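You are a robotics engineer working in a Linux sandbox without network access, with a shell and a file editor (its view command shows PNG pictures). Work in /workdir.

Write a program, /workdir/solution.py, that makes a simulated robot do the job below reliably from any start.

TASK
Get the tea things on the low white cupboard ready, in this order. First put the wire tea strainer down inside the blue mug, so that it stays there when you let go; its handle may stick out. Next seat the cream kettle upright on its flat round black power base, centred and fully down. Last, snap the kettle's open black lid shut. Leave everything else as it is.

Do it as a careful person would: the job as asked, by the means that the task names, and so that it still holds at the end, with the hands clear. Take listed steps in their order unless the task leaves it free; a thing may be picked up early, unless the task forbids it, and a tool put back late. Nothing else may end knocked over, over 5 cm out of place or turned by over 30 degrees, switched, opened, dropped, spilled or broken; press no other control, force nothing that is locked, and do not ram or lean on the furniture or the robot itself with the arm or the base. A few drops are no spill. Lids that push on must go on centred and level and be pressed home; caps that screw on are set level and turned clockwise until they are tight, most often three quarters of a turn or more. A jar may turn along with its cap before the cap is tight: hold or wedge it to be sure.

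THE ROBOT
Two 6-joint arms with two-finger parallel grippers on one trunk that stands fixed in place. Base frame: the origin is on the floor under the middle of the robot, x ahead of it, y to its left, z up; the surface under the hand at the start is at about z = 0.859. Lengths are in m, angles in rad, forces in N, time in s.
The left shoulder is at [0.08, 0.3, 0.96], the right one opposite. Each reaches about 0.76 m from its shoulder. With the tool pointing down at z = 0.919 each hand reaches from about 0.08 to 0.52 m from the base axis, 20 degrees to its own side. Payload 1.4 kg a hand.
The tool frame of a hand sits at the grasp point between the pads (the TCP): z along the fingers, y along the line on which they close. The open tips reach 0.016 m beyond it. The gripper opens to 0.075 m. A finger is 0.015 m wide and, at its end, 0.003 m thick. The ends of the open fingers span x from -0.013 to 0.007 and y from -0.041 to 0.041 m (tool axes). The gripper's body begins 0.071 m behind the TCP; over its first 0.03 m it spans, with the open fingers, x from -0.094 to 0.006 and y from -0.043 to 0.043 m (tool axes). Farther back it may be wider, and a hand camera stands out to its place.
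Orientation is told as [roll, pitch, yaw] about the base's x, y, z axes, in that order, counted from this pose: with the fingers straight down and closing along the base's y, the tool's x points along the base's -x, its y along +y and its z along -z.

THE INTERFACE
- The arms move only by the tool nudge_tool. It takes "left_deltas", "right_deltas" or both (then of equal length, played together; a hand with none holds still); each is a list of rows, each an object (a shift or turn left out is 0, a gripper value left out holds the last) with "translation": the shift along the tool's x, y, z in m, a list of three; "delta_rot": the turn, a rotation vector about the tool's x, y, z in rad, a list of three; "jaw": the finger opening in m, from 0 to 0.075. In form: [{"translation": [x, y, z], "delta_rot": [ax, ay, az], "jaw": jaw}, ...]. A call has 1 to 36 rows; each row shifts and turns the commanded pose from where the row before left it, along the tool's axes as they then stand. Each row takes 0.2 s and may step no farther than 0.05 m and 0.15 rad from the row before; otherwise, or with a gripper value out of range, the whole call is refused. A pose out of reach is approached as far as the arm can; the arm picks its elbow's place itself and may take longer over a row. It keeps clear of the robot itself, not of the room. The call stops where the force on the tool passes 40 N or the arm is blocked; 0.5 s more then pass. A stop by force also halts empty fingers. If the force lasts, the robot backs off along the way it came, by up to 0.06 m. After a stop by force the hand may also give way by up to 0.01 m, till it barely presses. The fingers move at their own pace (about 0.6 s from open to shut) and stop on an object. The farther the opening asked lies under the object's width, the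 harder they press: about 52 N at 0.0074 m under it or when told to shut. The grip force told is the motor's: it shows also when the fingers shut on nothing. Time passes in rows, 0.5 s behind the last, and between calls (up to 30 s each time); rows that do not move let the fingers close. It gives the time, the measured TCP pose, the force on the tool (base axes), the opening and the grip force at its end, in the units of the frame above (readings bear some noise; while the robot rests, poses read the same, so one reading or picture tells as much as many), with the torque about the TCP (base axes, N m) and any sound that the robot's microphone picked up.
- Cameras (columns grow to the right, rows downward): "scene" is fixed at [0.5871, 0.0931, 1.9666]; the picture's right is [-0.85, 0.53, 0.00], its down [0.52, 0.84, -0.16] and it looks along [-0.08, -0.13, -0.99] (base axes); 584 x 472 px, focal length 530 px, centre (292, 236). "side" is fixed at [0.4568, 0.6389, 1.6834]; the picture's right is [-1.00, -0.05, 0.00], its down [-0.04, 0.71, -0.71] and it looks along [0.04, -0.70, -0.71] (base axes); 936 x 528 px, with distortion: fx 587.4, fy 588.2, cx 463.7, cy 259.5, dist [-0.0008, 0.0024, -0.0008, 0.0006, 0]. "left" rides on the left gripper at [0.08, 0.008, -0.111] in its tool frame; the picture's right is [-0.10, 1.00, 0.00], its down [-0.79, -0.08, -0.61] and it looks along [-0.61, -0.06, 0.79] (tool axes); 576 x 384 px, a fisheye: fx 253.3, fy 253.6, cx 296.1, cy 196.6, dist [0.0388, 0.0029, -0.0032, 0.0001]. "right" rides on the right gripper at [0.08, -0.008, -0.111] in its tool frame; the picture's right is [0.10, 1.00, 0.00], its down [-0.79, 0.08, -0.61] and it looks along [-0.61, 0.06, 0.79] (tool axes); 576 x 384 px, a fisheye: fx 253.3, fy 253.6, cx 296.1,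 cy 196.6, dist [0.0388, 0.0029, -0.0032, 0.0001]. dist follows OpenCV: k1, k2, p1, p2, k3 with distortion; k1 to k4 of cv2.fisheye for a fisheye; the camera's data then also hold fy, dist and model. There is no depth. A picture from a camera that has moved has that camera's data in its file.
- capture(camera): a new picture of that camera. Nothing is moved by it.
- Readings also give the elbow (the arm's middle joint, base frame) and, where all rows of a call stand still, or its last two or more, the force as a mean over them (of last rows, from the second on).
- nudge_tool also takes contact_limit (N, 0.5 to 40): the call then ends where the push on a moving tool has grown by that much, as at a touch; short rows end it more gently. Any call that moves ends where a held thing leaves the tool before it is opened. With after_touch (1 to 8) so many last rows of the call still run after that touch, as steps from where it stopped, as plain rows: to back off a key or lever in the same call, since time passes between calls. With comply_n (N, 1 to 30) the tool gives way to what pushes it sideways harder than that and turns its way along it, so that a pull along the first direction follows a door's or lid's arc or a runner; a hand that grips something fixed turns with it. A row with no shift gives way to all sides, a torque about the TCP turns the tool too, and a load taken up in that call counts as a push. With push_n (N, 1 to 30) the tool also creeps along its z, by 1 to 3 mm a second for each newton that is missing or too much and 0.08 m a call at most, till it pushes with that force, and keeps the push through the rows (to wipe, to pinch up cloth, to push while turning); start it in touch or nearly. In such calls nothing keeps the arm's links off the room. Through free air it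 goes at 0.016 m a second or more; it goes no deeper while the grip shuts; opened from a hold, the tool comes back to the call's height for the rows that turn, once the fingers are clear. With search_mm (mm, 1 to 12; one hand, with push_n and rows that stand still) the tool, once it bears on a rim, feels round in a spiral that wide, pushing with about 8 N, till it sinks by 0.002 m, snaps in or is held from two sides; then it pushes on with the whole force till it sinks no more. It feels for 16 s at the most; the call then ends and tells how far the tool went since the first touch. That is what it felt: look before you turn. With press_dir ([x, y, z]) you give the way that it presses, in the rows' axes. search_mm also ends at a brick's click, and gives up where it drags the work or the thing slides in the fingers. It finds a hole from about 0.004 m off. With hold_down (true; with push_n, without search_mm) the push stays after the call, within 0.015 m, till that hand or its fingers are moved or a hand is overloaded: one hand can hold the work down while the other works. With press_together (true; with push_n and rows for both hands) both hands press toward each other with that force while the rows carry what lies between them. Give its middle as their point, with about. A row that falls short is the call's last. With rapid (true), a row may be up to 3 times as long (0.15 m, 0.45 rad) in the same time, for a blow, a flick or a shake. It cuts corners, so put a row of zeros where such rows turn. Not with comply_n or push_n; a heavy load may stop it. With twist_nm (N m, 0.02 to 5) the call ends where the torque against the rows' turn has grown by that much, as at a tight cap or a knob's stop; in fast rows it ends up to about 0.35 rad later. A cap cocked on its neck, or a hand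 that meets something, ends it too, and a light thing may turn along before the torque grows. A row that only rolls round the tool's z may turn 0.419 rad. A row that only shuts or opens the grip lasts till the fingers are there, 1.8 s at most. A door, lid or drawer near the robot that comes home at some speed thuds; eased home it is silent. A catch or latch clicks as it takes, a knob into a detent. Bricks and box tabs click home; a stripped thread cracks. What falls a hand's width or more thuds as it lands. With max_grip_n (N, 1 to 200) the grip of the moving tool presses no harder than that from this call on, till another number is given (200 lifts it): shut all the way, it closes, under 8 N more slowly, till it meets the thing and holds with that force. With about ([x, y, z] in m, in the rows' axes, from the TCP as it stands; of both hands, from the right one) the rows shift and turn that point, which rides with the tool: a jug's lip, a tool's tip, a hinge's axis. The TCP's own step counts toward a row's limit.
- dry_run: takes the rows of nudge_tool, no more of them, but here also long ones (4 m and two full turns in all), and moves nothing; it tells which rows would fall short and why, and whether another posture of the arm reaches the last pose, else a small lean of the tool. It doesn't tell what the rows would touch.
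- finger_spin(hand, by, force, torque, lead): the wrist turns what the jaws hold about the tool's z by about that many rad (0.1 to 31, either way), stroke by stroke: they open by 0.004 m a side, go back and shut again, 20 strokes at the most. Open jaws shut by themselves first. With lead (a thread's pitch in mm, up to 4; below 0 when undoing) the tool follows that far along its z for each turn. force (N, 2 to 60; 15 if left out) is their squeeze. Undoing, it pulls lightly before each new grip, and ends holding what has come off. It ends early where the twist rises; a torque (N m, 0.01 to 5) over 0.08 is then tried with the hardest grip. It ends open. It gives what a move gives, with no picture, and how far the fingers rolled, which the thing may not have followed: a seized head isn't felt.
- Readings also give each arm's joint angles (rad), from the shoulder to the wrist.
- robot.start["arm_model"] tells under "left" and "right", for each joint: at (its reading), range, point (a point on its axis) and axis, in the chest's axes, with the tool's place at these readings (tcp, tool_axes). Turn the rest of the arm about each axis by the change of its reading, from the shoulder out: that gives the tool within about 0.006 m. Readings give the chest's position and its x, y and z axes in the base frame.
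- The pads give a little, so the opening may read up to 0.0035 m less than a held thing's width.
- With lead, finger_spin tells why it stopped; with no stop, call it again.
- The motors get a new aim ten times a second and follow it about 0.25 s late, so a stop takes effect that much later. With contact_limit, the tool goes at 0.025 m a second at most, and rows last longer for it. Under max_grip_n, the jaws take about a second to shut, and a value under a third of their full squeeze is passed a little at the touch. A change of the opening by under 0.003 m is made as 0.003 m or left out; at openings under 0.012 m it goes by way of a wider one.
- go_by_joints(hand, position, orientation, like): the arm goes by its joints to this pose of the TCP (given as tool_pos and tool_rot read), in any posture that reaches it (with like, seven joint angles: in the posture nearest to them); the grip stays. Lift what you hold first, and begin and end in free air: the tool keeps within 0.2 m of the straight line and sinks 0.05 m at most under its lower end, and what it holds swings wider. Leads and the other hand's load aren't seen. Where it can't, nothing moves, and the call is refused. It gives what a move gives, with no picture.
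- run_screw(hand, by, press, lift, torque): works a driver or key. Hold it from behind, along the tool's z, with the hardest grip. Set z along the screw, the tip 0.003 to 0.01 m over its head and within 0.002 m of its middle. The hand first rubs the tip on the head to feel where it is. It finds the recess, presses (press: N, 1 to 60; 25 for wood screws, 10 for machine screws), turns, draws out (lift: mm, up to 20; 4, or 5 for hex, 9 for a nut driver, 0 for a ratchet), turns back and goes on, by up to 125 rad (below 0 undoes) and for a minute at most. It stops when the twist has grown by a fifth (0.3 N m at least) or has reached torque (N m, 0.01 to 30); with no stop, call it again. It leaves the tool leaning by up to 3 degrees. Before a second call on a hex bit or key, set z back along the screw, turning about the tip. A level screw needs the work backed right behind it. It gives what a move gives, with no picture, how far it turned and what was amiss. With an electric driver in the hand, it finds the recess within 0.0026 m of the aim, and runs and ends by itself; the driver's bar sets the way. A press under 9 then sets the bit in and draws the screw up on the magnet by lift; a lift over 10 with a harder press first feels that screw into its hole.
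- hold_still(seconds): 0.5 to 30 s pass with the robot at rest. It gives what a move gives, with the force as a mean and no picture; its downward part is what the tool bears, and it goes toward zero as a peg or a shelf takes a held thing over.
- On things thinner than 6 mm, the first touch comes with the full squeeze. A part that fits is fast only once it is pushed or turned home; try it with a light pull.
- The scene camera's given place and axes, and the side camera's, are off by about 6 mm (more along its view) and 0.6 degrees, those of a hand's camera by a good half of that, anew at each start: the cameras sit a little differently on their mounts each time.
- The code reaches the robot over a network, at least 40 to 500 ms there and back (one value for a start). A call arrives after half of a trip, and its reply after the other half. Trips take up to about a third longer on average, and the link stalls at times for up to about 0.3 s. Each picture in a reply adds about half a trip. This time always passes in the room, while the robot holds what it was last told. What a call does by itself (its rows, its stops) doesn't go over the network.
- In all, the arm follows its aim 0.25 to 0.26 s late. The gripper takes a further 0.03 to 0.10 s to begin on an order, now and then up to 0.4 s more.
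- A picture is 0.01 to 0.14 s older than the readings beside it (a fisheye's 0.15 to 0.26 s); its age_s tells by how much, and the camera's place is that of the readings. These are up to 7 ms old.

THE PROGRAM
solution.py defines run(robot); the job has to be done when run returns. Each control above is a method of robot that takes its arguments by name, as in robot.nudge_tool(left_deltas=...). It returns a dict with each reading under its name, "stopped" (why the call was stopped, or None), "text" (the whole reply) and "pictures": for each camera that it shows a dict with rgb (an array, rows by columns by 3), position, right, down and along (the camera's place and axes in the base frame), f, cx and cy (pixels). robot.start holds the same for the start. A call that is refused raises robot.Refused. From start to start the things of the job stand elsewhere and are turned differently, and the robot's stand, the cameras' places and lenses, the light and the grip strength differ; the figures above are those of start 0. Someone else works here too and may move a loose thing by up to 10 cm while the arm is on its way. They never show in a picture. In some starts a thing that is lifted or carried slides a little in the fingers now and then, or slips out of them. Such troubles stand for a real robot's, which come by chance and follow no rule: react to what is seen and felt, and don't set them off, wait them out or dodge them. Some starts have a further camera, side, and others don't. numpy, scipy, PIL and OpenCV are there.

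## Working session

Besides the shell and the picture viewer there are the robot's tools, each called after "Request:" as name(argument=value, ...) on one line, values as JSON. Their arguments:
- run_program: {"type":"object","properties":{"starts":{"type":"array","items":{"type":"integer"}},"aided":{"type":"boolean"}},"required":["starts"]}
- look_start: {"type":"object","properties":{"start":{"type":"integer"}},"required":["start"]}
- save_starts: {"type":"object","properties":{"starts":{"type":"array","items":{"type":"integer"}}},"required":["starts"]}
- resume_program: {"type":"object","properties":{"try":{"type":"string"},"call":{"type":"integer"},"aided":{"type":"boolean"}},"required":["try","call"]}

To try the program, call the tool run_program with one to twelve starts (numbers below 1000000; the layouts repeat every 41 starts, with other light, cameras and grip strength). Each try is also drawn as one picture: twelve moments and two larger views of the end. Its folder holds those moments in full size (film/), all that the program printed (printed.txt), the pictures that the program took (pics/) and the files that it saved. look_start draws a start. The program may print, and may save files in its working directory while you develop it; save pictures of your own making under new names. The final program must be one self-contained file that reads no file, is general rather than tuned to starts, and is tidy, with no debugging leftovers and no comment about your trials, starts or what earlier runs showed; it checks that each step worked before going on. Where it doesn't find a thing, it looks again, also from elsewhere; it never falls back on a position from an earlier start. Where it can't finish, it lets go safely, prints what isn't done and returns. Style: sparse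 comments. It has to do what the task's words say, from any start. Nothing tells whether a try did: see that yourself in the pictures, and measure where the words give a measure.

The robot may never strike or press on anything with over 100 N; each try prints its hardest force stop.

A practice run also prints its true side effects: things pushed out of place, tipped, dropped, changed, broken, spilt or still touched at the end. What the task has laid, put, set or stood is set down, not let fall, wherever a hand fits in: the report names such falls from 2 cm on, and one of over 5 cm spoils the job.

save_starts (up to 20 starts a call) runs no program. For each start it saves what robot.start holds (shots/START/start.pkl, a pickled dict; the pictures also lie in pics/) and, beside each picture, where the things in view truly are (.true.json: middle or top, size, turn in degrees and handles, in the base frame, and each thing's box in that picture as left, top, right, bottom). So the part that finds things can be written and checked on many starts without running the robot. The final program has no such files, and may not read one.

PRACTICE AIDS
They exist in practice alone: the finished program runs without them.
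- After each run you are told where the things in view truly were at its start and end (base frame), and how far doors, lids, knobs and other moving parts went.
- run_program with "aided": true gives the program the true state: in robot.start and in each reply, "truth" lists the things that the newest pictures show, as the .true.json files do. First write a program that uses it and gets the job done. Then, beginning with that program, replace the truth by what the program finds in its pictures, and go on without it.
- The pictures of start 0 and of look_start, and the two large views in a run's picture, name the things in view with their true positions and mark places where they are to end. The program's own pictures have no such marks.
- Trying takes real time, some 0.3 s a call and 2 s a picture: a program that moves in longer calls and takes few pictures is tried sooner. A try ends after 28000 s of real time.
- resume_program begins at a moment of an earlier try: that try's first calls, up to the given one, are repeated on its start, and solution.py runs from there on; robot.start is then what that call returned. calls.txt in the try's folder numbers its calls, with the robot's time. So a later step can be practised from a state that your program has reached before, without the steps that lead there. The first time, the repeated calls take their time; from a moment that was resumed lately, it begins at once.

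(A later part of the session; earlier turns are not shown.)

```bash
cd /workdir; cat src/e_sight.py; cat dev/common.py dev/load.py dev/t_detect.py dev/exp1.py
```

```text
# ---------------------------------------------------------------- where everything is

THINGS = ("kettle", "mug", "base", "strainer", "blender")
BLOCKS = ("scene", "left joints", "right joints", "left mount", "right mount", "wobble") + THINGS
BLOCK = {name: slice(6 * i, 6 * i + 6) for i, name in enumerate(BLOCKS)}
DOUBT = {"scene": [0.005, 0.005, 0.009, 0.008, 0.008, 0.008],
         "joints": [0.012, 0.03, 0.04, 0.045, 0.03, 0.05],
         "mount": [0.003, 0.003, 0.005, 0.005, 0.005, 0.005],
         "wobble": [0.0012, 0.0012, 0.0012, 0.004, 0.004, 0.004],
         "kettle": [0.008, 0.008, 0.0004, 0.002, 0.002, 0.08],
         "mug": [0.008, 0.008, 0.0004, 0.002, 0.002, 0.2],
         "base": [0.008, 0.008, 0.002, 0.02, 0.02, 0.001],
         "strainer": [0.008, 0.008, 0.002, 0.04, 0.02, 0.08],
         "blender": [0.012, 0.012, 0.0004, 0.002, 0.002, 0.004]}
LYING = pose([0, 0, 0.033], turn(-0.235 * Y_AXIS))
OVERTURNED = pose([0, 0, 0.003], turn(np.pi * X_AXIS))
SEARCH_X, SEARCH_Y = (0.28, 0.86), (-0.56, 0.46)


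def small_pose(v):
    return pose(v[..., :3], turn(v[..., 3:]))


def pose_change(A, B):
    D = np.linalg.inv(A) @ B
    return np.concatenate([D[..., :3, 3], turn_of(D[..., :3, :3])], -1)


def yaw_of(T):
    return np.arctan2(T[1, 0], T[0, 0])


def tilt_of(T):
    return np.arccos(np.clip(T[2, 2], -1, 1))


class Sight:
    """One Kalman filter over the cameras' mounts, the joints' offsets and the poses of the things."""

    def __init__(self):
        self.rng = np.random.default_rng(0)
        self.value = {name: np.zeros(6) if "joints" in name else np.eye(4) for name in BLOCKS if name not in THINGS}
        self.cov = np.diag(np.concatenate([DOUBT[name.split()[-1]] for name in BLOCKS]) ** 2)
        self.holder = {}
        self.joints, self.jaw = {}, {}
        self.lid = LID_OPEN

    def read(self, reply):
        for hand in SIDE:
            self.joints[hand] = inverse(hand, read_pose(reply, hand))[0]
            self.jaw[hand] = reply[hand + "_gripper_width"]

    def posture(self, hand):
        return self.joints[hand] + self.value[hand + " joints"]

    def tool(self, hand):
        return forward(hand, self.posture(hand))[0]

    def where(self, name):
        return self.tool(self.holder[name]) @ self.value[name] if name in self.holder else self.value[name]

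    def loosen(self, name, doubt):
        self.cov[BLOCK[name], BLOCK[name]] += np.diag(np.square(doubt))

    def put(self, name, T, doubt=None, holder=None):
        self.value[name] = T
        self.holder.pop(name, None)
        if holder:
            self.holder[name] = holder
        self.cov[BLOCK[name]], self.cov[:, BLOCK[name]] = 0, 0
        self.loosen(name, DOUBT[name] if doubt is None else doubt)

    def forget(self, name):
        self.value.pop(name, None)
        self.holder.pop(name, None)

    def frames(self, camera, picture, x):
        """Poses of the camera, the tools and the things for changes x of the state."""
        def block(name):
            return self.value[name] @ small_pose(x[..., BLOCK[name]])

        poses = {h: forward(h, self.posture(h) + x[..., BLOCK[h + " joints"]])[0] for h in SIDE}
        if camera in SIDE:
            poses[camera] = poses[camera] @ block("wobble")
            mount = np.linalg.inv(forward(camera, self.joints[camera])[0]) @ picture.pose
            poses["camera"] = poses[camera] @ mount @ block(camera + " mount")
        else:
            poses["camera"] = picture.pose @ block("scene")
        for name in THINGS:
            if name in self.value:
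                poses[name] = poses[self.holder[name]] @ block(name) if name in self.holder else block(name)
        return poses

    def now(self, camera, picture):
        return self.frames(camera, picture, np.zeros(len(self.cov)))

    def mask_robot(self, camera, picture):
        poses = self.now(camera, picture)
        seen_from = np.linalg.inv(poses["camera"])
        for hand in SIDE:
            if hand == camera:
                for hull in gripper_hulls(self.jaw[hand]):
                    picture.cover(place(seen_from @ poses[hand], hull), 4)
            else:
                centres, radii = robot_balls(hand, self.posture(hand), self.jaw[hand])
                picture.cover_balls(place(seen_from, centres), radii + 0.002)

    def in_view(self, picture, poses, name):
        """The part of a thing's outline that nothing hides, and what share of it that is."""
        T, eye = poses[name], poses["camera"][:3, 3]
        table = outline(name, spot(np.linalg.inv(T), eye), self.lid)
        points = place(T, table[:, :3])
        keep = picture.free[picture.cell(picture.pixels(place(np.linalg.inv(poses["camera"]), points)))] > 0
        far = np.linalg.norm(eye - points, axis=1, keepdims=True)
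        rays = points[:, None] + ((eye - points) / far)[:, None] * np.minimum(np.arange(0.012, 0.42, 0.011), far)[..., None]
        for part in ("kettle", "kettle handle", "kettle lid", "mug", "blender"):
            owner = part.split()[0]
            if owner not in poses or name in SIDE or (part == "kettle lid" and self.lid < 1) or (owner == name != "kettle"):
                continue
            gap = from_part(part, (rays - poses[owner][:3, 3]) @ poses[owner][:3, :3]).min(1)
            keep &= gap > (-0.007 if owner == name else 0.001)
        return table[keep], keep.mean()

    def agreement(self, picture, poses, name):
        """Share of the visible outline that lies on edges, and the share that is visible."""
        table, share = self.in_view(picture, poses, name)
        if len(table) < 8:
            return 0.0, 0.0
        uv, normal = picture.project(np.linalg.inv(poses["camera"]) @ poses[name], table)
        offset, clear = picture.nearest_edges(uv, normal, table[:, 9], 2)
        return float(np.mean(clear * (np.abs(offset) < (1.8 if picture.fisheye else 1.2)))), share

    def rough_fit(self, camera, picture, names):
        """The change of state that brings the outlines near to the edges, by sampling."""
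        poses = self.now(camera, picture)
        tables = {name: self.in_view(picture, poses, name)[0] for name in names}
        tables = {name: table[::1 + len(table) // 70] for name, table in tables.items() if len(table) >= 8}
        values, vectors = np.linalg.eigh(self.cov)
        root = vectors * np.sqrt(np.maximum(values, 0))
        best = np.zeros((1, len(root)))
        for width, spread, count in ((1.2, 6, 1500), (0.5, 4, 900), (0.25, 2, 700), (0.12, 1, 500)) if tables else ():
            draws = best[self.rng.integers(len(best), size=count)] + width * self.rng.normal(size=(count, len(root))) @ root.T
            draws = np.vstack([best, draws, np.zeros(len(root))])
            poses = self.frames(camera, picture, draws)
            seen_from = np.linalg.inv(poses["camera"])
            merit = sum(len(t) * picture.support(seen_from @ poses[name], t, spread) for name, t in tables.items())
            best = draws[np.argsort(-merit)[:8]]
        return best[0]

    def fit(self, camera, picture, names, x):
        """Iterated Kalman update from the change x; gives the new change and covariance."""
        n = len(x)
        prior = np.linalg.inv(self.cov + 1e-12 * np.eye(n))
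        information = prior
        for reach in (5, 4, 3, 3, 2, 2) if picture.fisheye else (3, 3, 2, 2, 1.5):
            probes = self.frames(camera, picture, x + 1e-5 * np.vstack([np.zeros(n), np.eye(n)]))
            poses = {name: T[0] for name, T in probes.items()}
            information, pull = prior.copy(), -prior @ x
            for name in names:
                table = self.in_view(picture, poses, name)[0]
                if len(table) < 8:
                    continue
                seen = np.linalg.inv(probes["camera"]) @ probes[name]
                link = pose_change(seen[0], seen[1:]).T / 1e-5
                uv, normal = picture.project(seen[0], table)
                offset, clear = picture.nearest_edges(uv, normal, table[:, 9], reach)
                weight = clear / (1 + (2.5 * offset / reach) ** 2)
                nudged = picture.pixels(place(seen[0] @ small_pose(1e-5 * np.eye(6)), table[:, :3]))
                J = ((nudged - uv) * normal).sum(-1).T / 1e-5
                H = J.T @ (J * weight[:, None])
                # The shapes are known to about half a millimetre, however many points agree.
                trust = np.linalg.inv(np.eye(6) + H @ np.diag(np.square([4e-4] * 3 + [3e-3] * 3)))
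                information += link.T @ trust @ H @ link
                pull += link.T @ trust @ J.T @ (weight * offset)
            x = x + np.linalg.solve(information, pull)
        cov = np.linalg.inv(information)
        return x, (cov + cov.T) / 2

    def update(self, camera, picture, names):
        """Takes in a picture; tells for each thing how well it agrees and how much of it is in view."""
        names = [name for name in names if name in self.value or name in SIDE]
        fits = []
        for start in (np.zeros(len(self.cov)), self.rough_fit(camera, picture, names)):
            x, cov = self.fit(camera, picture, names, start)
            poses = self.frames(camera, picture, x)
            verdict = {name: self.agreement(picture, poses, name) for name in names}
            surprise = x @ np.linalg.solve(self.cov + 1e-12 * np.eye(len(x)), x)
            fits.append((sum(good * share for good, share in verdict.values()) - 0.002 * surprise, x, cov, verdict))
        _, x, self.cov, verdict = max(fits, key=lambda f: f[0])
        for name in self.value:
            change = x[BLOCK[name]]
            self.value[name] = self.value[name] + change if "joints" in name else self.value[name] @ small_pose(change)
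        self.put("wobble", np.eye(4))
        return verdict

    def search(self, camera, picture, name, lie=np.eye(4), near=None, radius=0.13):
        """Best pose of a thing that rests on the cupboard as lie, anywhere or near a place."""
        poses = self.now(camera, picture)
        seen_from, eye = np.linalg.inv(poses["camera"]), poses["camera"][:3, 3]
        step, cell = 0.008, 0.2
        turns = [0.0] if name in ("base", "blender") else np.arange(-np.pi, np.pi, np.pi / 18)
        xs, ys = (SEARCH_X, SEARCH_Y) if near is None else [(c - radius, c + radius) for c in near[:2]]
        found = []
        for x0 in np.arange(*xs, cell):
            for y0 in np.arange(*ys, cell):
                grid = np.mgrid[x0:min(x0 + cell, xs[1]):step, y0:min(y0 + cell, ys[1]):step, 0:1].reshape(3, -1).T
                for yaw in turns:
                    T = standing(0, 0, yaw) @ lie
                    table = outline(name, spot(np.linalg.inv(shifted(T, grid.mean(0))), eye), self.lid)
                    merit = picture.support(seen_from @ shifted(T, grid), table[::1 + len(table) // 45], 3)
                    found.append((merit.max(), shifted(T, grid[merit.argmax()])))
        found.sort(key=lambda f: -f[0])
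        best, tried = (0.0, None), []
        for _, T in found:
            if any(np.abs(pose_change(T, other) / ([0.03] * 3 + [0.5] * 3)).max() < 1 for other in tried):
                continue
            tried.append(T)
            for width, spread in ((1.0, 2), (0.4, 1), (0.15, 1)):
                table = self.in_view(picture, {**poses, name: T}, name)[0]
                if len(table) < 8:
                    break
                d = self.rng.normal(size=(200, 3)) * width * [0.005, 0.005, 0.09 * (len(turns) > 1)]
                draws = pose(T[:3, 3] + d * [1, 1, 0], turn(d[:, 2:] * UP) @ T[:3, :3])
                T = draws[picture.support(seen_from @ draws, table, spread).argmax()]
            good, share = self.agreement(picture, {**poses, name: T}, name)
            best = max(best, (good * share + 0.25 * (1 - share), T), key=lambda b: b[0])
            if len(tried) >= 8:
                break
        return best


import json,glob,pickle,os
import numpy as np
np.set_printoptions(precision=4,suppress=True,linewidth=200)
def load_start(s): return pickle.load(open(f'/workdir/shots/{s}/start.pkl','rb'))
def things_to_truth(things):
    T={}
    for t in things: T.setdefault(t['name']+('_top' if 'top' in t else ''),t)
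    o={}
    d=lambda a: np.array([np.cos(a),np.sin(a)])
    if 'kettle' in T:
        y=np.radians(T['kettle']['yaw']); c=np.array(T['kettle']['centre'][:2]); o['kettle']=np.r_[c-0.0315*d(y),y]
    if 'mug' in T:
        y=np.radians(T['mug']['yaw']); o['mug']=np.r_[np.array(T['mug']['centre'][:2])-0.0185*d(y),y]
    if 'mug_top' in T: o['mug']=np.r_[T['mug_top']['top'][:2],np.radians(T['mug_top']['yaw'])]
    if 'kettle base' in T: o['base']=np.r_[T['kettle base']['centre'][:2],np.radians(T['kettle base']['yaw'])]
    if 'tea strainer' in T:
        y=np.radians(T['tea strainer']['yaw']); o['strainer']=np.r_[np.array(T['tea strainer']['centre'][:2]),y]
    if 'blender' in T: o['blender']=np.r_[T['blender']['centre'][:2],0]
    return o,T
def truth(s):
    th=[]
    for f in sorted(glob.glob(f'/workdir/shots/{s}/pics/*.true.json')): th+=json.load(open(f))['things']
    return things_to_truth(th)[0]
import sys,time; sys.path[:0]=['/workdir/dev']
from common import *
for _f in sorted(glob.glob('/workdir/src/[a-y]_*.py')): exec(compile(open(_f).read(),_f,'exec'))
def draw(sight,camera,pic,k=1.5,names=None):
    im=cv2.resize((255*(pic.data['rgb']/255.)**0.7).astype('u1'),None,fx=k,fy=k,interpolation=cv2.INTER_CUBIC); poses=sight.now(camera,pic)
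    for n in names or THINGS:
        if n not in poses: continue
        t=sight.in_view(pic,poses,n)[0]
        if len(t)<2: continue
        uv,nn=pic.project(np.linalg.inv(poses['camera'])@poses[n],t); d,q=pic.nearest_edges(uv,nn,t[:,9],2)
        for u,dd,qq in zip(uv,d,q): cv2.circle(im,tuple(np.round((u+0.5)*k-0.5).astype(int)),1,(0,255,0) if qq>0.3 and abs(dd)<1.3 else (255,0,0),-1)
    return im[::-1,::-1].copy() if pic.fisheye else im
def sheet(ims,nc,out='/tmp/m1.png'):
    H=max(i.shape[0] for i in ims);W=max(i.shape[1] for i in ims); M=np.zeros((-(-len(ims)//nc)*H,nc*W,3),'u1')
    for k,i in enumerate(ims): M[k//nc*H:k//nc*H+i.shape[0],k%nc*W:k%nc*W+i.shape[1]]=i
    cv2.imwrite(out,M[...,::-1])
def true_pose(tr,n):
    T=standing(*tr[n]); return T@pose([0.045,0,0],np.eye(3))@LYING if n=='strainer' else T
exec(open('/workdir/dev/load.py').read())
from multiprocessing import Pool
cv2.setNumThreads(1)
def one(s):
    st=load_start(s); tr=truth(s); S=Sight(); S.read(st); p=Picture(st['pictures']['scene']); S.mask_robot('scene',p); t=time.time(); m={}
    for n in ('kettle','blender','base','mug','strainer'):
        m[n],T=S.search('scene',p,n,LYING if n=='strainer' else np.eye(4)); S.put(n,T)
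    v=S.update('scene',p,THINGS); o=f'{s:2d} {time.time()-t:.0f}s '
    for n in THINGS:
        T=true_pose(tr,n); d=(S.value[n]-T)[:2,3]*1e3; a=np.degrees(wrap(yaw_of(S.value[n])-yaw_of(T)))*(n!='base')
        o+=f'{n[:3]} {d[0]:4.0f}{d[1]:4.0f}{a:4.0f} q{v[n][0]:.2f}/{v[n][1]:.1f}{"!" if np.abs(d).max()>35 or abs(a)>12 else " "}|'
    return o,draw(S,'scene',p)
if __name__=='__main__':
    R=Pool(2).map(one,list(map(int,sys.argv[1:])) or range(40),1)
    for o,_ in R: print(o)
    pickle.dump([i for _,i in R],open('/tmp/ims.pkl','wb'))
import pickle,sys,time
sys.path.insert(0,'/workdir/dev')
from common import things_to_truth
def run(robot):
    tr,_=things_to_truth(robot.start['truth'])
    room=Room(); rng=np.random.default_rng(1)
    for k in ('kettle','mug','base','blender'): room.things[k]=standing(*tr[k])
    room.wall=tr['blender'][0]+0.27
    cmd={h:read_pose(robot.start,h) for h in SIDE}; log=[]
    def go(h,T,shot=True):
        q,m=inverse(h,T)
        if m<0.08 or room.clearance(h,q,0.075)<0.025: return False
        path=find_way(lambda q:room.clearance(h,q,0.075),inverse(h,cmd[h])[0],q,rng,0.04)
        if path is None: return False
        P=forward(h,path[1::2] if len(path)%2==0 else path[::2])[0]
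        full=[]
        for A,B in zip([cmd[h],*P[:-1]],P): full+=list(between(A,B,0.045,0.14))
        rows=rows_along(cmd[h],full)
        for i in range(0,len(rows),36): r=robot.nudge_tool(**{h+'_deltas':rows[i:i+36]})
        if 'reach' in r['text'] or r['stopped']: print(r['text'])
        cmd[h]=T
        if shot:
            c=robot.capture(camera=h)['pictures'][h]; r.pop('truth',0)
            log.append(dict(hand=h,cmd=T,reply=r,pic=c,before=forward(h,path[-min(3,len(path))])[0]))
        return True
    home={h:pose([0.3,0.42*SIDE[h],1.12],tool_axes(0.3*SIDE[h],0.9)) for h in SIDE}
    for h in SIDE: print(go(h,home[h]))
    sc={c:robot.capture(camera=c)['pictures'][c] for c in robot.start['pictures'] if c in('scene','side')}
    for h,names in (('right',['strainer','mug','kettle']),('left',['kettle','base'])):
        for n in names:
            k=0
            for i in range(3000):
                aim=np.r_[tr[n][:2],{'kettle':0.97,'mug':0.92}.get(n,0.88)]
                R=tool_axes(rng.uniform(-1.2,1.2),rng.uniform(0.4,1.4),rng.normal(0,0.4))
                d=rng.uniform(0.04,0.14)+(0.12 if n=='kettle' else 0.03)
                if go(h,pose(aim-d*R@[-0.2,0,0.98],R)): k+=1
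                if k>=5: break
        go(h,home[h],False)
    pickle.dump(dict(log=log,truth=tr,fixed=sc),open('log.pkl','wb'))
```

View /workdir/start0/pics/000_side.png

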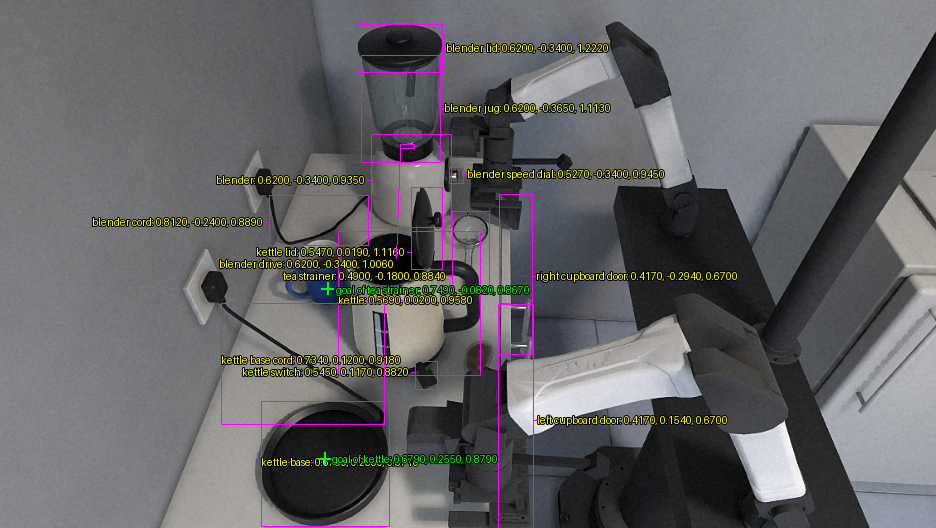

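```bash
cd /workdir; cat dev/table.py; python dev/table.py | head -50; cat runs/004_start2/calls.txt | head; ls runs/004_start2; python - <<'E'
import json
print(json.dumps(json.load(open('/workdir/shots/0/pics/000_scene.true.json')))[:2500])
E
```

```text
import json,glob,pickle,numpy as np,os
for s in range(41):
    if not os.path.exists(f'shots/{s}'): continue
    T={}
    for f in sorted(glob.glob(f'shots/{s}/pics/*.true.json')):
        for t in json.load(open(f))['things']:
            k=t['name']+('_top' if 'top' in t else '')
            T.setdefault(k,t)
    st=pickle.load(open(f'shots/{s}/start.pkl','rb'))
    def g(k):
        t=T.get(k)
        if not t: return 'none'
        return f"{t.get('centre',t.get('top'))} y{t.get('yaw')} sz{t.get('size')}"
    print(s,'STR',g('tea strainer'),T['tea strainer'].get('handles'),T['tea strainer'].get('tilt'),'| MUG',g('mug_top'),g('mug'),'| KET',g('kettle'),T['kettle']['handles'],'| BASE',g('kettle base'),'| lid',T['kettle lid']['now'],'| bl',g('blender'))
    print('    ',sorted(k for k in T if k not in('tea strainer','mug_top','kettle','kettle base','kettle lid','blender','blender cord','blender drive','blender jug','blender lid','blender speed dial','kettle base cord','kettle base_top','kettle switch','left cupboard door','right cupboard door')), st['left_tool_pos'],st['right_tool_pos'],st['chest position'],np.round(st['pictures']['scene']['position'],2), st['pictures']['scene']['f'], st['pictures']['scene']['rgb'].shape)
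0 STR [0.49, -0.18, 0.884] y-90.0 sz[0.184, 0.065, 0.047] [[0.49, -0.14, 0.874]] 0 | MUG [0.749, -0.082, 0.867] y44.0 sz[0.051, 0.051] none | KET [0.569, 0.02, 0.958] y-180.0 sz[0.219, 0.156, 0.196] [[0.475, 0.02, 0.973]] | BASE [0.679, 0.255, 0.871] y139.0 sz[0.179, 0.179, 0.023] | lid 81.9 | bl [0.62, -0.34, 0.935] y-90.0 sz[0.17, 0.17, 0.15]
     [] [0.398, 0.3027, 0.8852] [0.3978, -0.3, 0.8841] [0.0001, -0.0001, 0.9599] [0.59 0.09 1.97] 529.8 (472, 584, 3)
1 STR [0.375, -0.207, 0.884] y-84.0 sz[0.184, 0.065, 0.047] [[0.371, -0.167, 0.874]] 0 | MUG none [0.563, -0.147, 0.907] y173.0 sz[0.116, 0.078, 0.095] | KET [0.459, 0.04, 0.958] y167.0 sz[0.219, 0.156, 0.196] [[0.368, 0.06, 0.973]] | BASE [0.666, 0.159, 0.871] y-40.0 sz[0.179, 0.179, 0.023] | lid 81.9 | bl [0.52, -0.34, 0.935] y-90.0 sz[0.17, 0.17, 0.15]
     ['mug'] [0.398, 0.2994, 0.8845] [0.3056, -0.2981, 0.8841] [0.0, -0.0001, 0.9599] [0.5  0.28 1.92] 483.6 (472, 584, 3)
2 STR [0.454, -0.141, 0.884] y173.0 sz[0.184, 0.065, 0.047] [[0.494, -0.146, 0.874]] 0 | MUG [0.622, -0.15, 0.867] y2.0 sz[0.051, 0.051] [0.64, -0.149, 0.907] y2.0 sz[0.116, 0.078, 0.095] | KET [0.519, 0.02, 0.958] y-180.0 sz[0.219, 0.156, 0.196] [[0.425, 0.02, 0.973]] | BASE [0.716, 0.159, 0.871] y-14.0 sz[0.179, 0.179, 0.023] | lid 81.9 | bl [0.57, -0.34, 0.935] y-90.0 sz[0.17, 0.17, 0.15]
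     ['mug'] [0.3984, 0.299, 0.8855] [0.3062, -0.2991, 0.8845] [-0.0001, -0.0001, 0.9599] [0.54 0.23 1.94] 563.2 (472, 584, 3)
3 STR [0.422, -0.2, 0.884] y-85.0 sz[0.184, 0.065, 0.047] [[0.419, -0.16, 0.874]] 0 | MUG [0.603, -0.118, 0.867] y-180.0 sz[0.051, 0.051] [0.585, -0.118, 0.907] y-180.0 sz[0.116, 0.078, 0.095] | KET [0.501, 0.049, 0.958] y164.0 sz[0.219, 0.156, 0.196] [[0.411, 0.074, 0.973]] | BASE [0.641, 0.319, 0.871] y-73.0 sz[0.179, 0.179, 0.023] | lid 81.9 | bl [0.57, -0.29, 0.935] y-90.0 sz[0.17, 0.17, 0.15]
     ['mug'] [0.3979, 0.3024, 0.8851] [0.3044, -0.3, 0.884] [0.0, -0.0, 0.9599] [0.45 0.12 2.02] 524.4 (472, 584, 3)
4 STR [0.44, -0.13, 0.884] y-90.0 sz[0.184, 0.065, 0.047] [[0.44, -0.09, 0.874]] 0 | MUG [0.584, -0.143, 0.867] y175.0 sz[0.051, 0.051] [0.566, -0.141, 0.907] y175.0 sz[0.116, 0.078, 0.095] | KET [0.5, 0.096, 0.958] y-180.0 sz[0.219, 0.156, 0.196] [[0.406, 0.096, 0.973]] | BASE [0.616, 0.291, 0.871] y178.0 sz[0.179, 0.179, 0.023] | lid 81.9 | bl [0.57, -0.29, 0.935] y-90.0 sz[0.17, 0.17, 0.15]
     ['mug'] [0.3986, 0.2996, 0.8853] [0.3064, -0.2991, 0.8845] [-0.0001, 0.0, 0.96] [0.57 0.07 1.99] 535.8 (472, 584, 3)
5 STR [0.506, -0.146, 0.884] y0.0 sz[0.184, 0.065, 0.047] [[0.466, -0.146, 0.874]] 0 | MUG [0.684, -0.056, 0.867] y-83.0 sz[0.051, 0.051] [0.686, -0.074, 0.907] y-83.0 sz[0.116, 0.078, 0.095] | KET [0.519, 0.07, 0.958] y-180.0 sz[0.219, 0.156, 0.196] [[0.425, 0.07, 0.973]] | BASE [0.717, 0.209, 0.871] y82.0 sz[0.179, 0.179, 0.023] | lid 81.9 | bl [0.57, -0.29, 0.935] y-90.0 sz[0.17, 0.17, 0.15]
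     ['mug'] [0.3972, 0.3024, 0.8844] [0.3048, -0.3019, 0.8841] [-0.0002, -0.0001, 0.96] [ 0.45 -0.09  1.99] 648.4 (472, 584, 3)
6 STR [0.49, -0.23, 0.884] y-90.0 sz[0.184, 0.065, 0.047] [[0.49, -0.19, 0.874]] 0 | MUG [0.628, -0.184, 0.867] y-96.0 sz[0.051, 0.051] [0.626, -0.202, 0.907] y-96.0 sz[0.116, 0.078, 0.095] | KET [0.527, -0.008, 0.958] y172.0 sz[0.219, 0.156, 0.196] [[0.434, 0.005, 0.973]] | BASE [0.591, 0.226, 0.871] y-95.0 sz[0.179, 0.179, 0.023] | lid 81.9 | bl [0.62, -0.39, 0.935] y-90.0 sz[0.17, 0.17, 0.15]
     ['mug'] [0.3981, 0.2965, 0.8858] [0.3971, -0.2981, 0.8847] [0.0001, -0.0001, 0.9601] [0.47 0.43 2.23] 648.4 (472, 584, 3)
7 STR [0.44, -0.13, 0.884] y-90.0 sz[0.184, 0.065, 0.047] [[0.44, -0.09, 0.874]] 0 | MUG [0.593, -0.114, 0.867] y155.0 sz[0.051, 0.051] [0.577, -0.106, 0.907] y155.0 sz[0.116, 0.078, 0.095] | KET [0.519, 0.07, 0.958] y-180.0 sz[0.219, 0.156, 0.196] [[0.425, 0.07, 0.973]] | BASE [0.702, 0.293, 0.871] y133.0 sz[0.179, 0.179, 0.023] | lid 81.9 | bl [0.57, -0.29, 0.935] y-90.0 sz[0.17, 0.17, 0.15]
     ['mug'] [0.3971, 0.2989, 0.8854] [0.3072, -0.2985, 0.8844] [0.0, -0.0001, 0.96] [0.51 0.46 2.29] 648.4 (472, 584, 3)
8 STR [0.44, -0.23, 0.884] y-90.0 sz[0.184, 0.065, 0.047] [[0.44, -0.19, 0.874]] 0 | MUG [0.645, -0.188, 0.867] y172.0 sz[0.051, 0.051] [0.627, -0.186, 0.907] y172.0 sz[0.116, 0.078, 0.095] | KET [0.519, -0.03, 0.958] y-180.0 sz[0.219, 0.156, 0.196] [[0.425, -0.03, 0.973]] | BASE [0.609, 0.233, 0.871] y-138.0 sz[0.179, 0.179, 0.023] | lid 81.9 | bl [0.57, -0.39, 0.935] y-90.0 sz[0.17, 0.17, 0.15]
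     ['mug'] [0.3951, 0.3032, 0.8876] [0.3058, -0.2996, 0.8848] [0.0002, -0.0, 0.9601] [ 0.46 -0.3   1.93] 648.4 (472, 584, 3)
9 STR [0.365, -0.188, 0.884] y-86.0 sz[0.184, 0.065, 0.047] [[0.362, -0.148, 0.874]] 3 | MUG [0.556, -0.069, 0.867] y-12.0 sz[0.051, 0.051] [0.574, -0.073, 0.907] y-12.0 sz[0.116, 0.078, 0.095] | KET [0.469, 0.07, 0.958] y-180.0 sz[0.219, 0.156, 0.196] [[0.375, 0.07, 0.973]] | BASE [0.563, 0.301, 0.871] y-129.0 sz[0.179, 0.179, 0.023] | lid 81.9 | bl [0.52, -0.29, 0.935] y-90.0 sz[0.17, 0.17, 0.15]
     ['mug'] [0.398, 0.303, 0.8858] [0.3015, -0.2448, 0.8846] [0.0, -0.0, 0.9601] [0.43 0.34 1.95] 550.1 (472, 584, 3)
10 STR [0.48, -0.277, 0.884] y95.0 sz[0.184, 0.065, 0.047] [[0.483, -0.317, 0.874]] 0 | MUG [0.602, -0.197, 0.867] y-3.0 sz[0.051, 0.051] [0.62, -0.198, 0.907] y-3.0 sz[0.116, 0.078, 0.095] | KET [0.565, 0.018, 0.958] y-179.0 sz[0.219, 0.156, 0.196] [[0.471, 0.017, 0.973]] | BASE [0.745, 0.144, 0.872] y152.0 sz[0.179, 0.179, 0.023] | lid 82.0 | bl [0.62, -0.34, 0.935] y-90.0 sz[0.17, 0.17, 0.15]
     ['mug'] [0.3977, 0.3032, 0.8856] [0.3257, -0.5383, 0.8864] [0.0, 0.0, 0.9599] [ 0.48 -0.39  2.04] 648.4 (472, 584, 3)
11 STR [0.44, -0.18, 0.884] y-90.0 sz[0.184, 0.065, 0.047] [[0.44, -0.14, 0.874]] 0 | MUG [0.611, -0.189, 0.867] y98.0 sz[0.051, 0.051] [0.608, -0.171, 0.907] y98.0 sz[0.116, 0.078, 0.095] | KET [0.516, 0.019, 0.958] y-180.0 sz[0.219, 0.156, 0.196] [[0.423, 0.018, 0.973]] | BASE [0.692, 0.142, 0.871] y108.0 sz[0.179, 0.179, 0.023] | lid 82.0 | bl [0.57, -0.34, 0.935] y-90.0 sz[0.17, 0.17, 0.15]
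     ['mug'] [0.3979, 0.3015, 0.8849] [0.3051, -0.2997, 0.8846] [0.0001, -0.0, 0.96] [ 0.48 -0.15  1.97] 616.7 (472, 584, 3)
12 STR [0.47, -0.205, 0.884] y97.0 sz[0.184, 0.065, 0.047] [[0.475, -0.245, 0.874]] 0 | MUG [0.644, -0.118, 0.867] y-166.0 sz[0.051, 0.051] [0.627, -0.122, 0.907] y-166.0 sz[0.116, 0.078, 0.095] | KET [0.569, 0.07, 0.958] y-180.0 sz[0.219, 0.156, 0.196] [[0.475, 0.07, 0.973]] | BASE [0.767, 0.226, 0.871] y-75.0 sz[0.179, 0.179, 0.023] | lid 81.9 | bl [0.62, -0.29, 0.935] y-90.0 sz[0.17, 0.17, 0.15]
     ['mug'] [0.3969, 0.3032, 0.8868] [0.3984, -0.3033, 0.8858] [-0.0001, 0.0001, 0.9601] [0.53 0.3  1.96] 572.1 (472, 584, 3)
13 STR [0.469, -0.296, 0.884] y-77.0 sz[0.184, 0.065, 0.047] [[0.46, -0.257, 0.874]] 0 | MUG [0.598, -0.23, 0.867] y94.0 sz[0.051, 0.051] [0.597, -0.212, 0.907] y94.0 sz[0.116, 0.078, 0.095] | KET [0.568, -0.031, 0.958] y180.0 sz[0.219, 0.156, 0.196] [[0.474, -0.031, 0.973]] | BASE [0.725, 0.082, 0.871] y161.0 sz[0.179, 0.179, 0.023] | lid 82.0 | bl [0.62, -0.39, 0.935] y-90.0 sz[0.17, 0.17, 0.15]
     ['mug'] [0.3962, 0.2981, 0.8859] [0.3052, -0.5586, 0.8868] [0.0, 0.0001, 0.9601] [ 0.54 -0.01  2.08] 606.5 (472, 584, 3)
14 STR [0.44, -0.18, 0.884] y-90.0 sz[0.184, 0.065, 0.047] [[0.44, -0.14, 0.874]] 0 | MUG [0.554, -0.15, 0.867] y-105.0 sz[0.051, 0.051] [0.549, -0.167, 0.907] y-105.0 sz[0.116, 0.078, 0.095] | KET [0.517, 0.019, 0.958] y180.0 sz[0.219, 0.156, 0.196] [[0.423, 0.019, 0.973]] | BASE [0.678, 0.134, 0.871] y-55.0 sz[0.179, 0.179, 0.023] | lid 82.0 | bl [0.57, -0.34, 0.935] y-90.0 sz[0.17, 0.17, 0.15]
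     ['mug'] [0.398, 0.2996, 0.8849] [0.3086, -0.2995, 0.8848] [-0.0, 0.0001, 0.9602] [ 0.56 -0.17  1.95] 636.4 (472, 584, 3)
15 STR [0.44, -0.18, 0.884] y-90.0 sz[0.184, 0.065, 0.047] [[0.44, -0.14, 0.874]] 0 | MUG [0.593, -0.181, 0.867] y-161.0 sz[0.051, 0.051] [0.576, -0.187, 0.907] y-161.0 sz[0.116, 0.078, 0.095] | KET [0.519, 0.015, 0.958] y-4.0 sz[0.219, 0.156, 0.196] [[0.613, 0.008, 0.973]] | BASE [0.624, 0.295, 0.871] y-75.0 sz[0.179, 0.179, 0.023] | lid 81.9 | bl [0.57, -0.34, 0.935] y-90.0 sz[0.17, 0.17, 0.15]
     ['mug'] [0.3998, 0.3032, 0.8859] [0.3056, -0.3, 0.8846] [0.0001, 0.0002, 0.96] [0.35 0.11 2.  ] 604.5 (472, 584, 3)
16 STR [0.36, -0.168, 0.884] y91.0 sz[0.184, 0.065, 0.047] [[0.361, -0.208, 0.874]] 0 | MUG [0.551, -0.093, 0.867] y150.0 sz[0.051, 0.051] [0.535, -0.084, 0.907] y150.0 sz[0.116, 0.078, 0.095] | KET [0.467, 0.069, 0.958] y180.0 sz[0.219, 0.156, 0.196] [[0.374, 0.07, 0.973]] | BASE [0.628, 0.184, 0.871] y22.0 sz[0.179, 0.179, 0.023] | lid 82.0 | bl [0.52, -0.29, 0.935] y-90.0 sz[0.17, 0.17, 0.15]
     ['mug'] [0.3963, 0.2993, 0.8863] [0.3088, -0.3001, 0.8847] [0.0001, 0.0001, 0.96] [0.36 0.43 2.27] 648.4 (472, 584, 3)
17 STR [0.421, -0.186, 0.884] y80.0 sz[0.184, 0.065, 0.047] [[0.414, -0.226, 0.874]] 0 | MUG [0.606, -0.144, 0.867] y-123.0 sz[0.051, 0.051] [0.596, -0.159, 0.907] y-123.0 sz[0.116, 0.078, 0.095] | KET [0.519, 0.02, 0.958] y-180.0 sz[0.219, 0.156, 0.196] [[0.425, 0.02, 0.973]] | BASE [0.615, 0.273, 0.871] y-127.0 sz[0.179, 0.179, 0.023] | lid 81.9 | bl [0.57, -0.34, 0.935] y-90.0 sz[0.17, 0.17, 0.15]
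     ['mug'] [0.3971, 0.3032, 0.8855] [0.3064, -0.3014, 0.8844] [-0.0002, -0.0001, 0.9599] [0.5  0.22 1.96] 601.4 (472, 584, 3)
18 STR [0.44, -0.18, 0.884] y-90.0 sz[0.184, 0.065, 0.047] [[0.44, -0.14, 0.874]] 0 | MUG [0.579, -0.184, 0.867] y48.0 sz[0.051, 0.051] [0.591, -0.171, 0.907] y48.0 sz[0.116, 0.078, 0.095] | KET [0.527, 0.043, 0.958] y11.0 sz[0.219, 0.156, 0.196] [[0.619, 0.061, 0.973]] | BASE [0.672, 0.129, 0.871] y-83.0 sz[0.179, 0.179, 0.023] | lid 81.9 | bl [0.57, -0.34, 0.935] y-90.0 sz[0.17, 0.17, 0.15]
     ['mug'] [0.3973, 0.3013, 0.8853] [0.3064, -0.3001, 0.8848] [-0.0001, -0.0002, 0.96] [ 0.26 -0.15  2.3 ] 648.4 (472, 584, 3)
19 STR [0.364, -0.14, 0.884] y-99.0 sz[0.184, 0.065, 0.047] [[0.371, -0.1, 0.874]] 0 | MUG [0.508, -0.085, 0.867] y-131.0 sz[0.051, 0.051] [0.496, -0.099, 0.907] y-131.0 sz[0.116, 0.078, 0.095] | KET [0.469, 0.07, 0.958] y-180.0 sz[0.219, 0.156, 0.196] [[0.375, 0.07, 0.973]] | BASE [0.584, 0.302, 0.871] y-40.0 sz[0.179, 0.179, 0.023] | lid 81.9 | bl [0.52, -0.29, 0.935] y-90.0 sz[0.17, 0.17, 0.15]
     ['mug'] [0.394, 0.3007, 0.8911] [0.3059, -0.3003, 0.8847] [0.0, 0.0001, 0.96] [0.52 0.07 2.01] 535.1 (472, 584, 3)
20 STR [0.406, -0.176, 0.884] y86.0 sz[0.184, 0.065, 0.047] [[0.403, -0.216, 0.874]] 0 | MUG [0.558, -0.135, 0.867] y8.0 sz[0.051, 0.051] [0.576, -0.132, 0.907] y8.0 sz[0.116, 0.078, 0.095] | KET [0.517, 0.019, 0.958] y180.0 sz[0.219, 0.156, 0.196] [[0.423, 0.019, 0.973]] | BASE [0.676, 0.133, 0.871] y-116.0 sz[0.179, 0.179, 0.023] | lid 82.0 | bl [0.57, -0.34, 0.935] y-90.0 sz[0.17, 0.17, 0.15]
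     ['mug'] [0.3974, 0.3038, 0.8857] [0.3062, -0.3003, 0.8844] [0.0, -0.0, 0.96] [ 0.58 -0.22  1.93] 636.4 (472, 584, 3)
21 STR [0.39, -0.23, 0.884] y-90.0 sz[0.184, 0.065, 0.047] [[0.39, -0.19, 0.874]] 0 | MUG [0.493, -0.168, 0.867] y-100.0 sz[0.051, 0.051] [0.49, -0.186, 0.907] y-100.0 sz[0.116, 0.078, 0.095] | KET [0.467, -0.031, 0.958] y-180.0 sz[0.219, 0.156, 0.196] [[0.374, -0.031, 0.973]] | BASE [0.627, 0.084, 0.871] y176.0 sz[0.179, 0.179, 0.023] | lid 82.0 | bl [0.52, -0.39, 0.935] y-90.0 sz[0.17, 0.17, 0.15]
     ['mug'] [0.3969, 0.2979, 0.8856] [0.3089, -0.3024, 0.8848] [0.0, -0.0001, 0.96] [0.44 0.1  1.95] 601.0 (472, 584, 3)
22 STR [0.47, -0.24, 0.884] y93.0 sz[0.184, 0.065, 0.047] [[0.472, -0.28, 0.874]] 0 | MUG [0.663, -0.177, 0.867] y-107.0 sz[0.051, 0.051] [0.658, -0.194, 0.907] y-107.0 sz[0.116, 0.078, 0.095] | KET [0.569, -0.03, 0.958] y-180.0 sz[0.219, 0.156, 0.196] [[0.475, -0.03, 0.973]] | BASE [0.628, 0.245, 0.871] y178.0 sz[0.179, 0.179, 0.023] | lid 81.9 | bl [0.62, -0.39, 0.935] y-90.0 sz[0.17, 0.17, 0.15]
     ['mug'] [0.3973, 0.2976, 0.8848] [0.3938, -0.3008, 0.8842] [0.0, -0.0001, 0.96] [ 0.53 -0.09  1.97] 556.7 (472, 584, 3)
23 STR [0.421, -0.218, 0.884] y-90.0 sz[0.184, 0.065, 0.047] [[0.421, -0.178, 0.874]] 0 | MUG [0.556, -0.17, 0.867] y173.0 sz[0.051, 0.051] [0.538, -0.168, 0.907] y173.0 sz[0.116, 0.078, 0.095] | KET [0.518, 0.019, 0.958] y-180.0 sz[0.219, 0.156, 0.196] [[0.424, 0.019, 0.973]] | BASE [0.675, 0.131, 0.871] y84.0 sz[0.179, 0.179, 0.023] | lid 82.0 | bl [0.57, -0.34, 0.935] y-90.0 sz[0.17, 0.17, 0.15]
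     ['mug'] [0.3988, 0.3005, 0.8856] [0.306, -0.3004, 0.8842] [-0.0001, 0.0001, 0.9601] [ 0.56 -0.04  1.96] 630.9 (472, 584, 3)
24 STR [0.431, -0.247, 0.884] y-85.0 sz[0.184, 0.065, 0.047] [[0.428, -0.207, 0.874]] 0 | MUG [0.587, -0.232, 0.867] y86.0 sz[0.051, 0.051] [0.588, -0.214, 0.907] y86.0 sz[0.116, 0.078, 0.095] | KET [0.471, -0.067, 0.958] y162.0 sz[0.219, 0.156, 0.196] [[0.382, -0.037, 0.973]] | BASE [0.653, -0.005, 0.876] y127.0 sz[0.179, 0.179, 0.023] | lid 81.8 | bl [0.57, -0.39, 0.935] y-90.0 sz[0.17, 0.17, 0.15]
     ['mug'] [0.3964, 0.3001, 0.8847] [0.305, -0.2997, 0.8844] [-0.0001, 0.0001, 0.96] [ 0.28 -0.07  1.96] 648.4 (472, 584, 3)
1 2.6 s nudge_tool
2 2.8 s capture
3 4.9 s nudge_tool
4 5.0 s capture
5 5.2 s capture
6 5.4 s capture
7 8.6 s nudge_tool
8 8.7 s capture
9 12.8 s nudge_tool
10 13.0 s capture
calls.txt
film
film.png
log.pkl
pics
printed.txt
solution.py
{"time_s": 0.0, "things": [{"name": "tea strainer", "centre": [0.49, -0.18, 0.884], "size": [0.184, 0.065, 0.047], "yaw": -90.0, "tilt": 0, "foot_top_z": [0.86, 0.907], "handles": [[0.49, -0.14, 0.874]], "box": [238, 147, 292, 226]}, {"name": "mug", "top": [0.749, -0.082, 0.867], "size": [0.051, 0.051], "yaw": 44.0}, {"name": "kettle", "centre": [0.569, 0.02, 0.958], "size": [0.219, 0.156, 0.196], "yaw": -180.0, "tilt": 0, "foot_top_z": [0.86, 1.056], "handles": [[0.475, 0.02, 0.973]], "box": [225, 250, 332, 335]}, {"name": "kettle base", "top": [0.679, 0.255, 0.877], "size": [0.02, 0.02], "yaw": 139.0}, {"name": "kettle lid", "centre": [0.547, 0.019, 1.116], "handles": [[0.526, 0.02, 1.136]], "moves": "turns", "axis": [0.0, -1.0, 0.0], "pivot": [0.538, 0.02, 1.059], "now": 81.9, "shut_open": [0.0, 82.0], "box": [271, 240, 314, 303]}, {"name": "blender speed dial", "centre": [0.527, -0.34, 0.945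], "handles": [[0.528, -0.34, 0.945]], "moves": "turns", "axis": [1.0, 0.0, -0.06], "pivot": [0.539, -0.34, 0.944], "now": 0.0, "shut_open": [0.0, 120.0], "box": [199, 117, 212, 133]}, {"name": "right cupboard door", "centre": [0.417, -0.294, 0.67], "handles": [[0.37, -0.116, 0.73]], "moves": "turns", "axis": [0.0, 0.0, 1.0], "pivot": [0.408, -0.518, 0.67], "now": 0.0, "shut_open": [0.0, 108.0], "box": [213, 48, 331, 219]}, {"name": "blender", "centre": [0.62, -0.34, 0.935], "size": [0.17, 0.17, 0.15], "yaw": -90.0, "tilt": 0, "foot_top_z": [0.86, 1.01], "box": [126, 106, 216, 196]}, {"name": "kettle switch", "centre": [0.545, 0.117, 0.882], "handles": [[0.542, 0.121, 0.886]], "moves": "turns", "axis": [-0.87, -0.5, 0.0], "pivot": [0.564, 0.083, 0.882], "now": -0.0, "shut_open": [0.0, 14.0], "box": [304, 311, 328, 330]}, {"name": "blender drive", "centre": [0.62, -0.34, 1.006], "moves": "turns", "axis": [0.0, 0.0, 1.0], "pivot": [0.62, -0.34, 1.011], "now": 0.0, "shut_open": [0.0, 180.0]}, {"name": "left cupboard door", "centre": [0.417, 0.154, 0.67], "handles": [[0.37, -0.023, 0.73]], "moves": "turns", "axis": [0.0, 0.0, -1.0], "pivot": [0.408, 0.379, 0.67], "now": 0.0, "shut_open": [0.0, 108.0], "box": [320, 214, 419, 363]}, {"name": "kettle base", "centre": [0.679, 0.255, 0.871], "size": [0.179, 0.179, 0.023], "yaw": 139.0, "tilt": 0, "foot_top_z": [0.86, 0.883], "box": [253, 371, 345, 467]}, {"name": "blender jug", "centre": [0.62, -0.365, 1.113], "size": [0.19, 0.136, 0.205], "yaw": -90.0, "tilt": 0, "foot_top_z": [1.01, 1.215], "handles": [[0.62, -0.448, 1.137
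```

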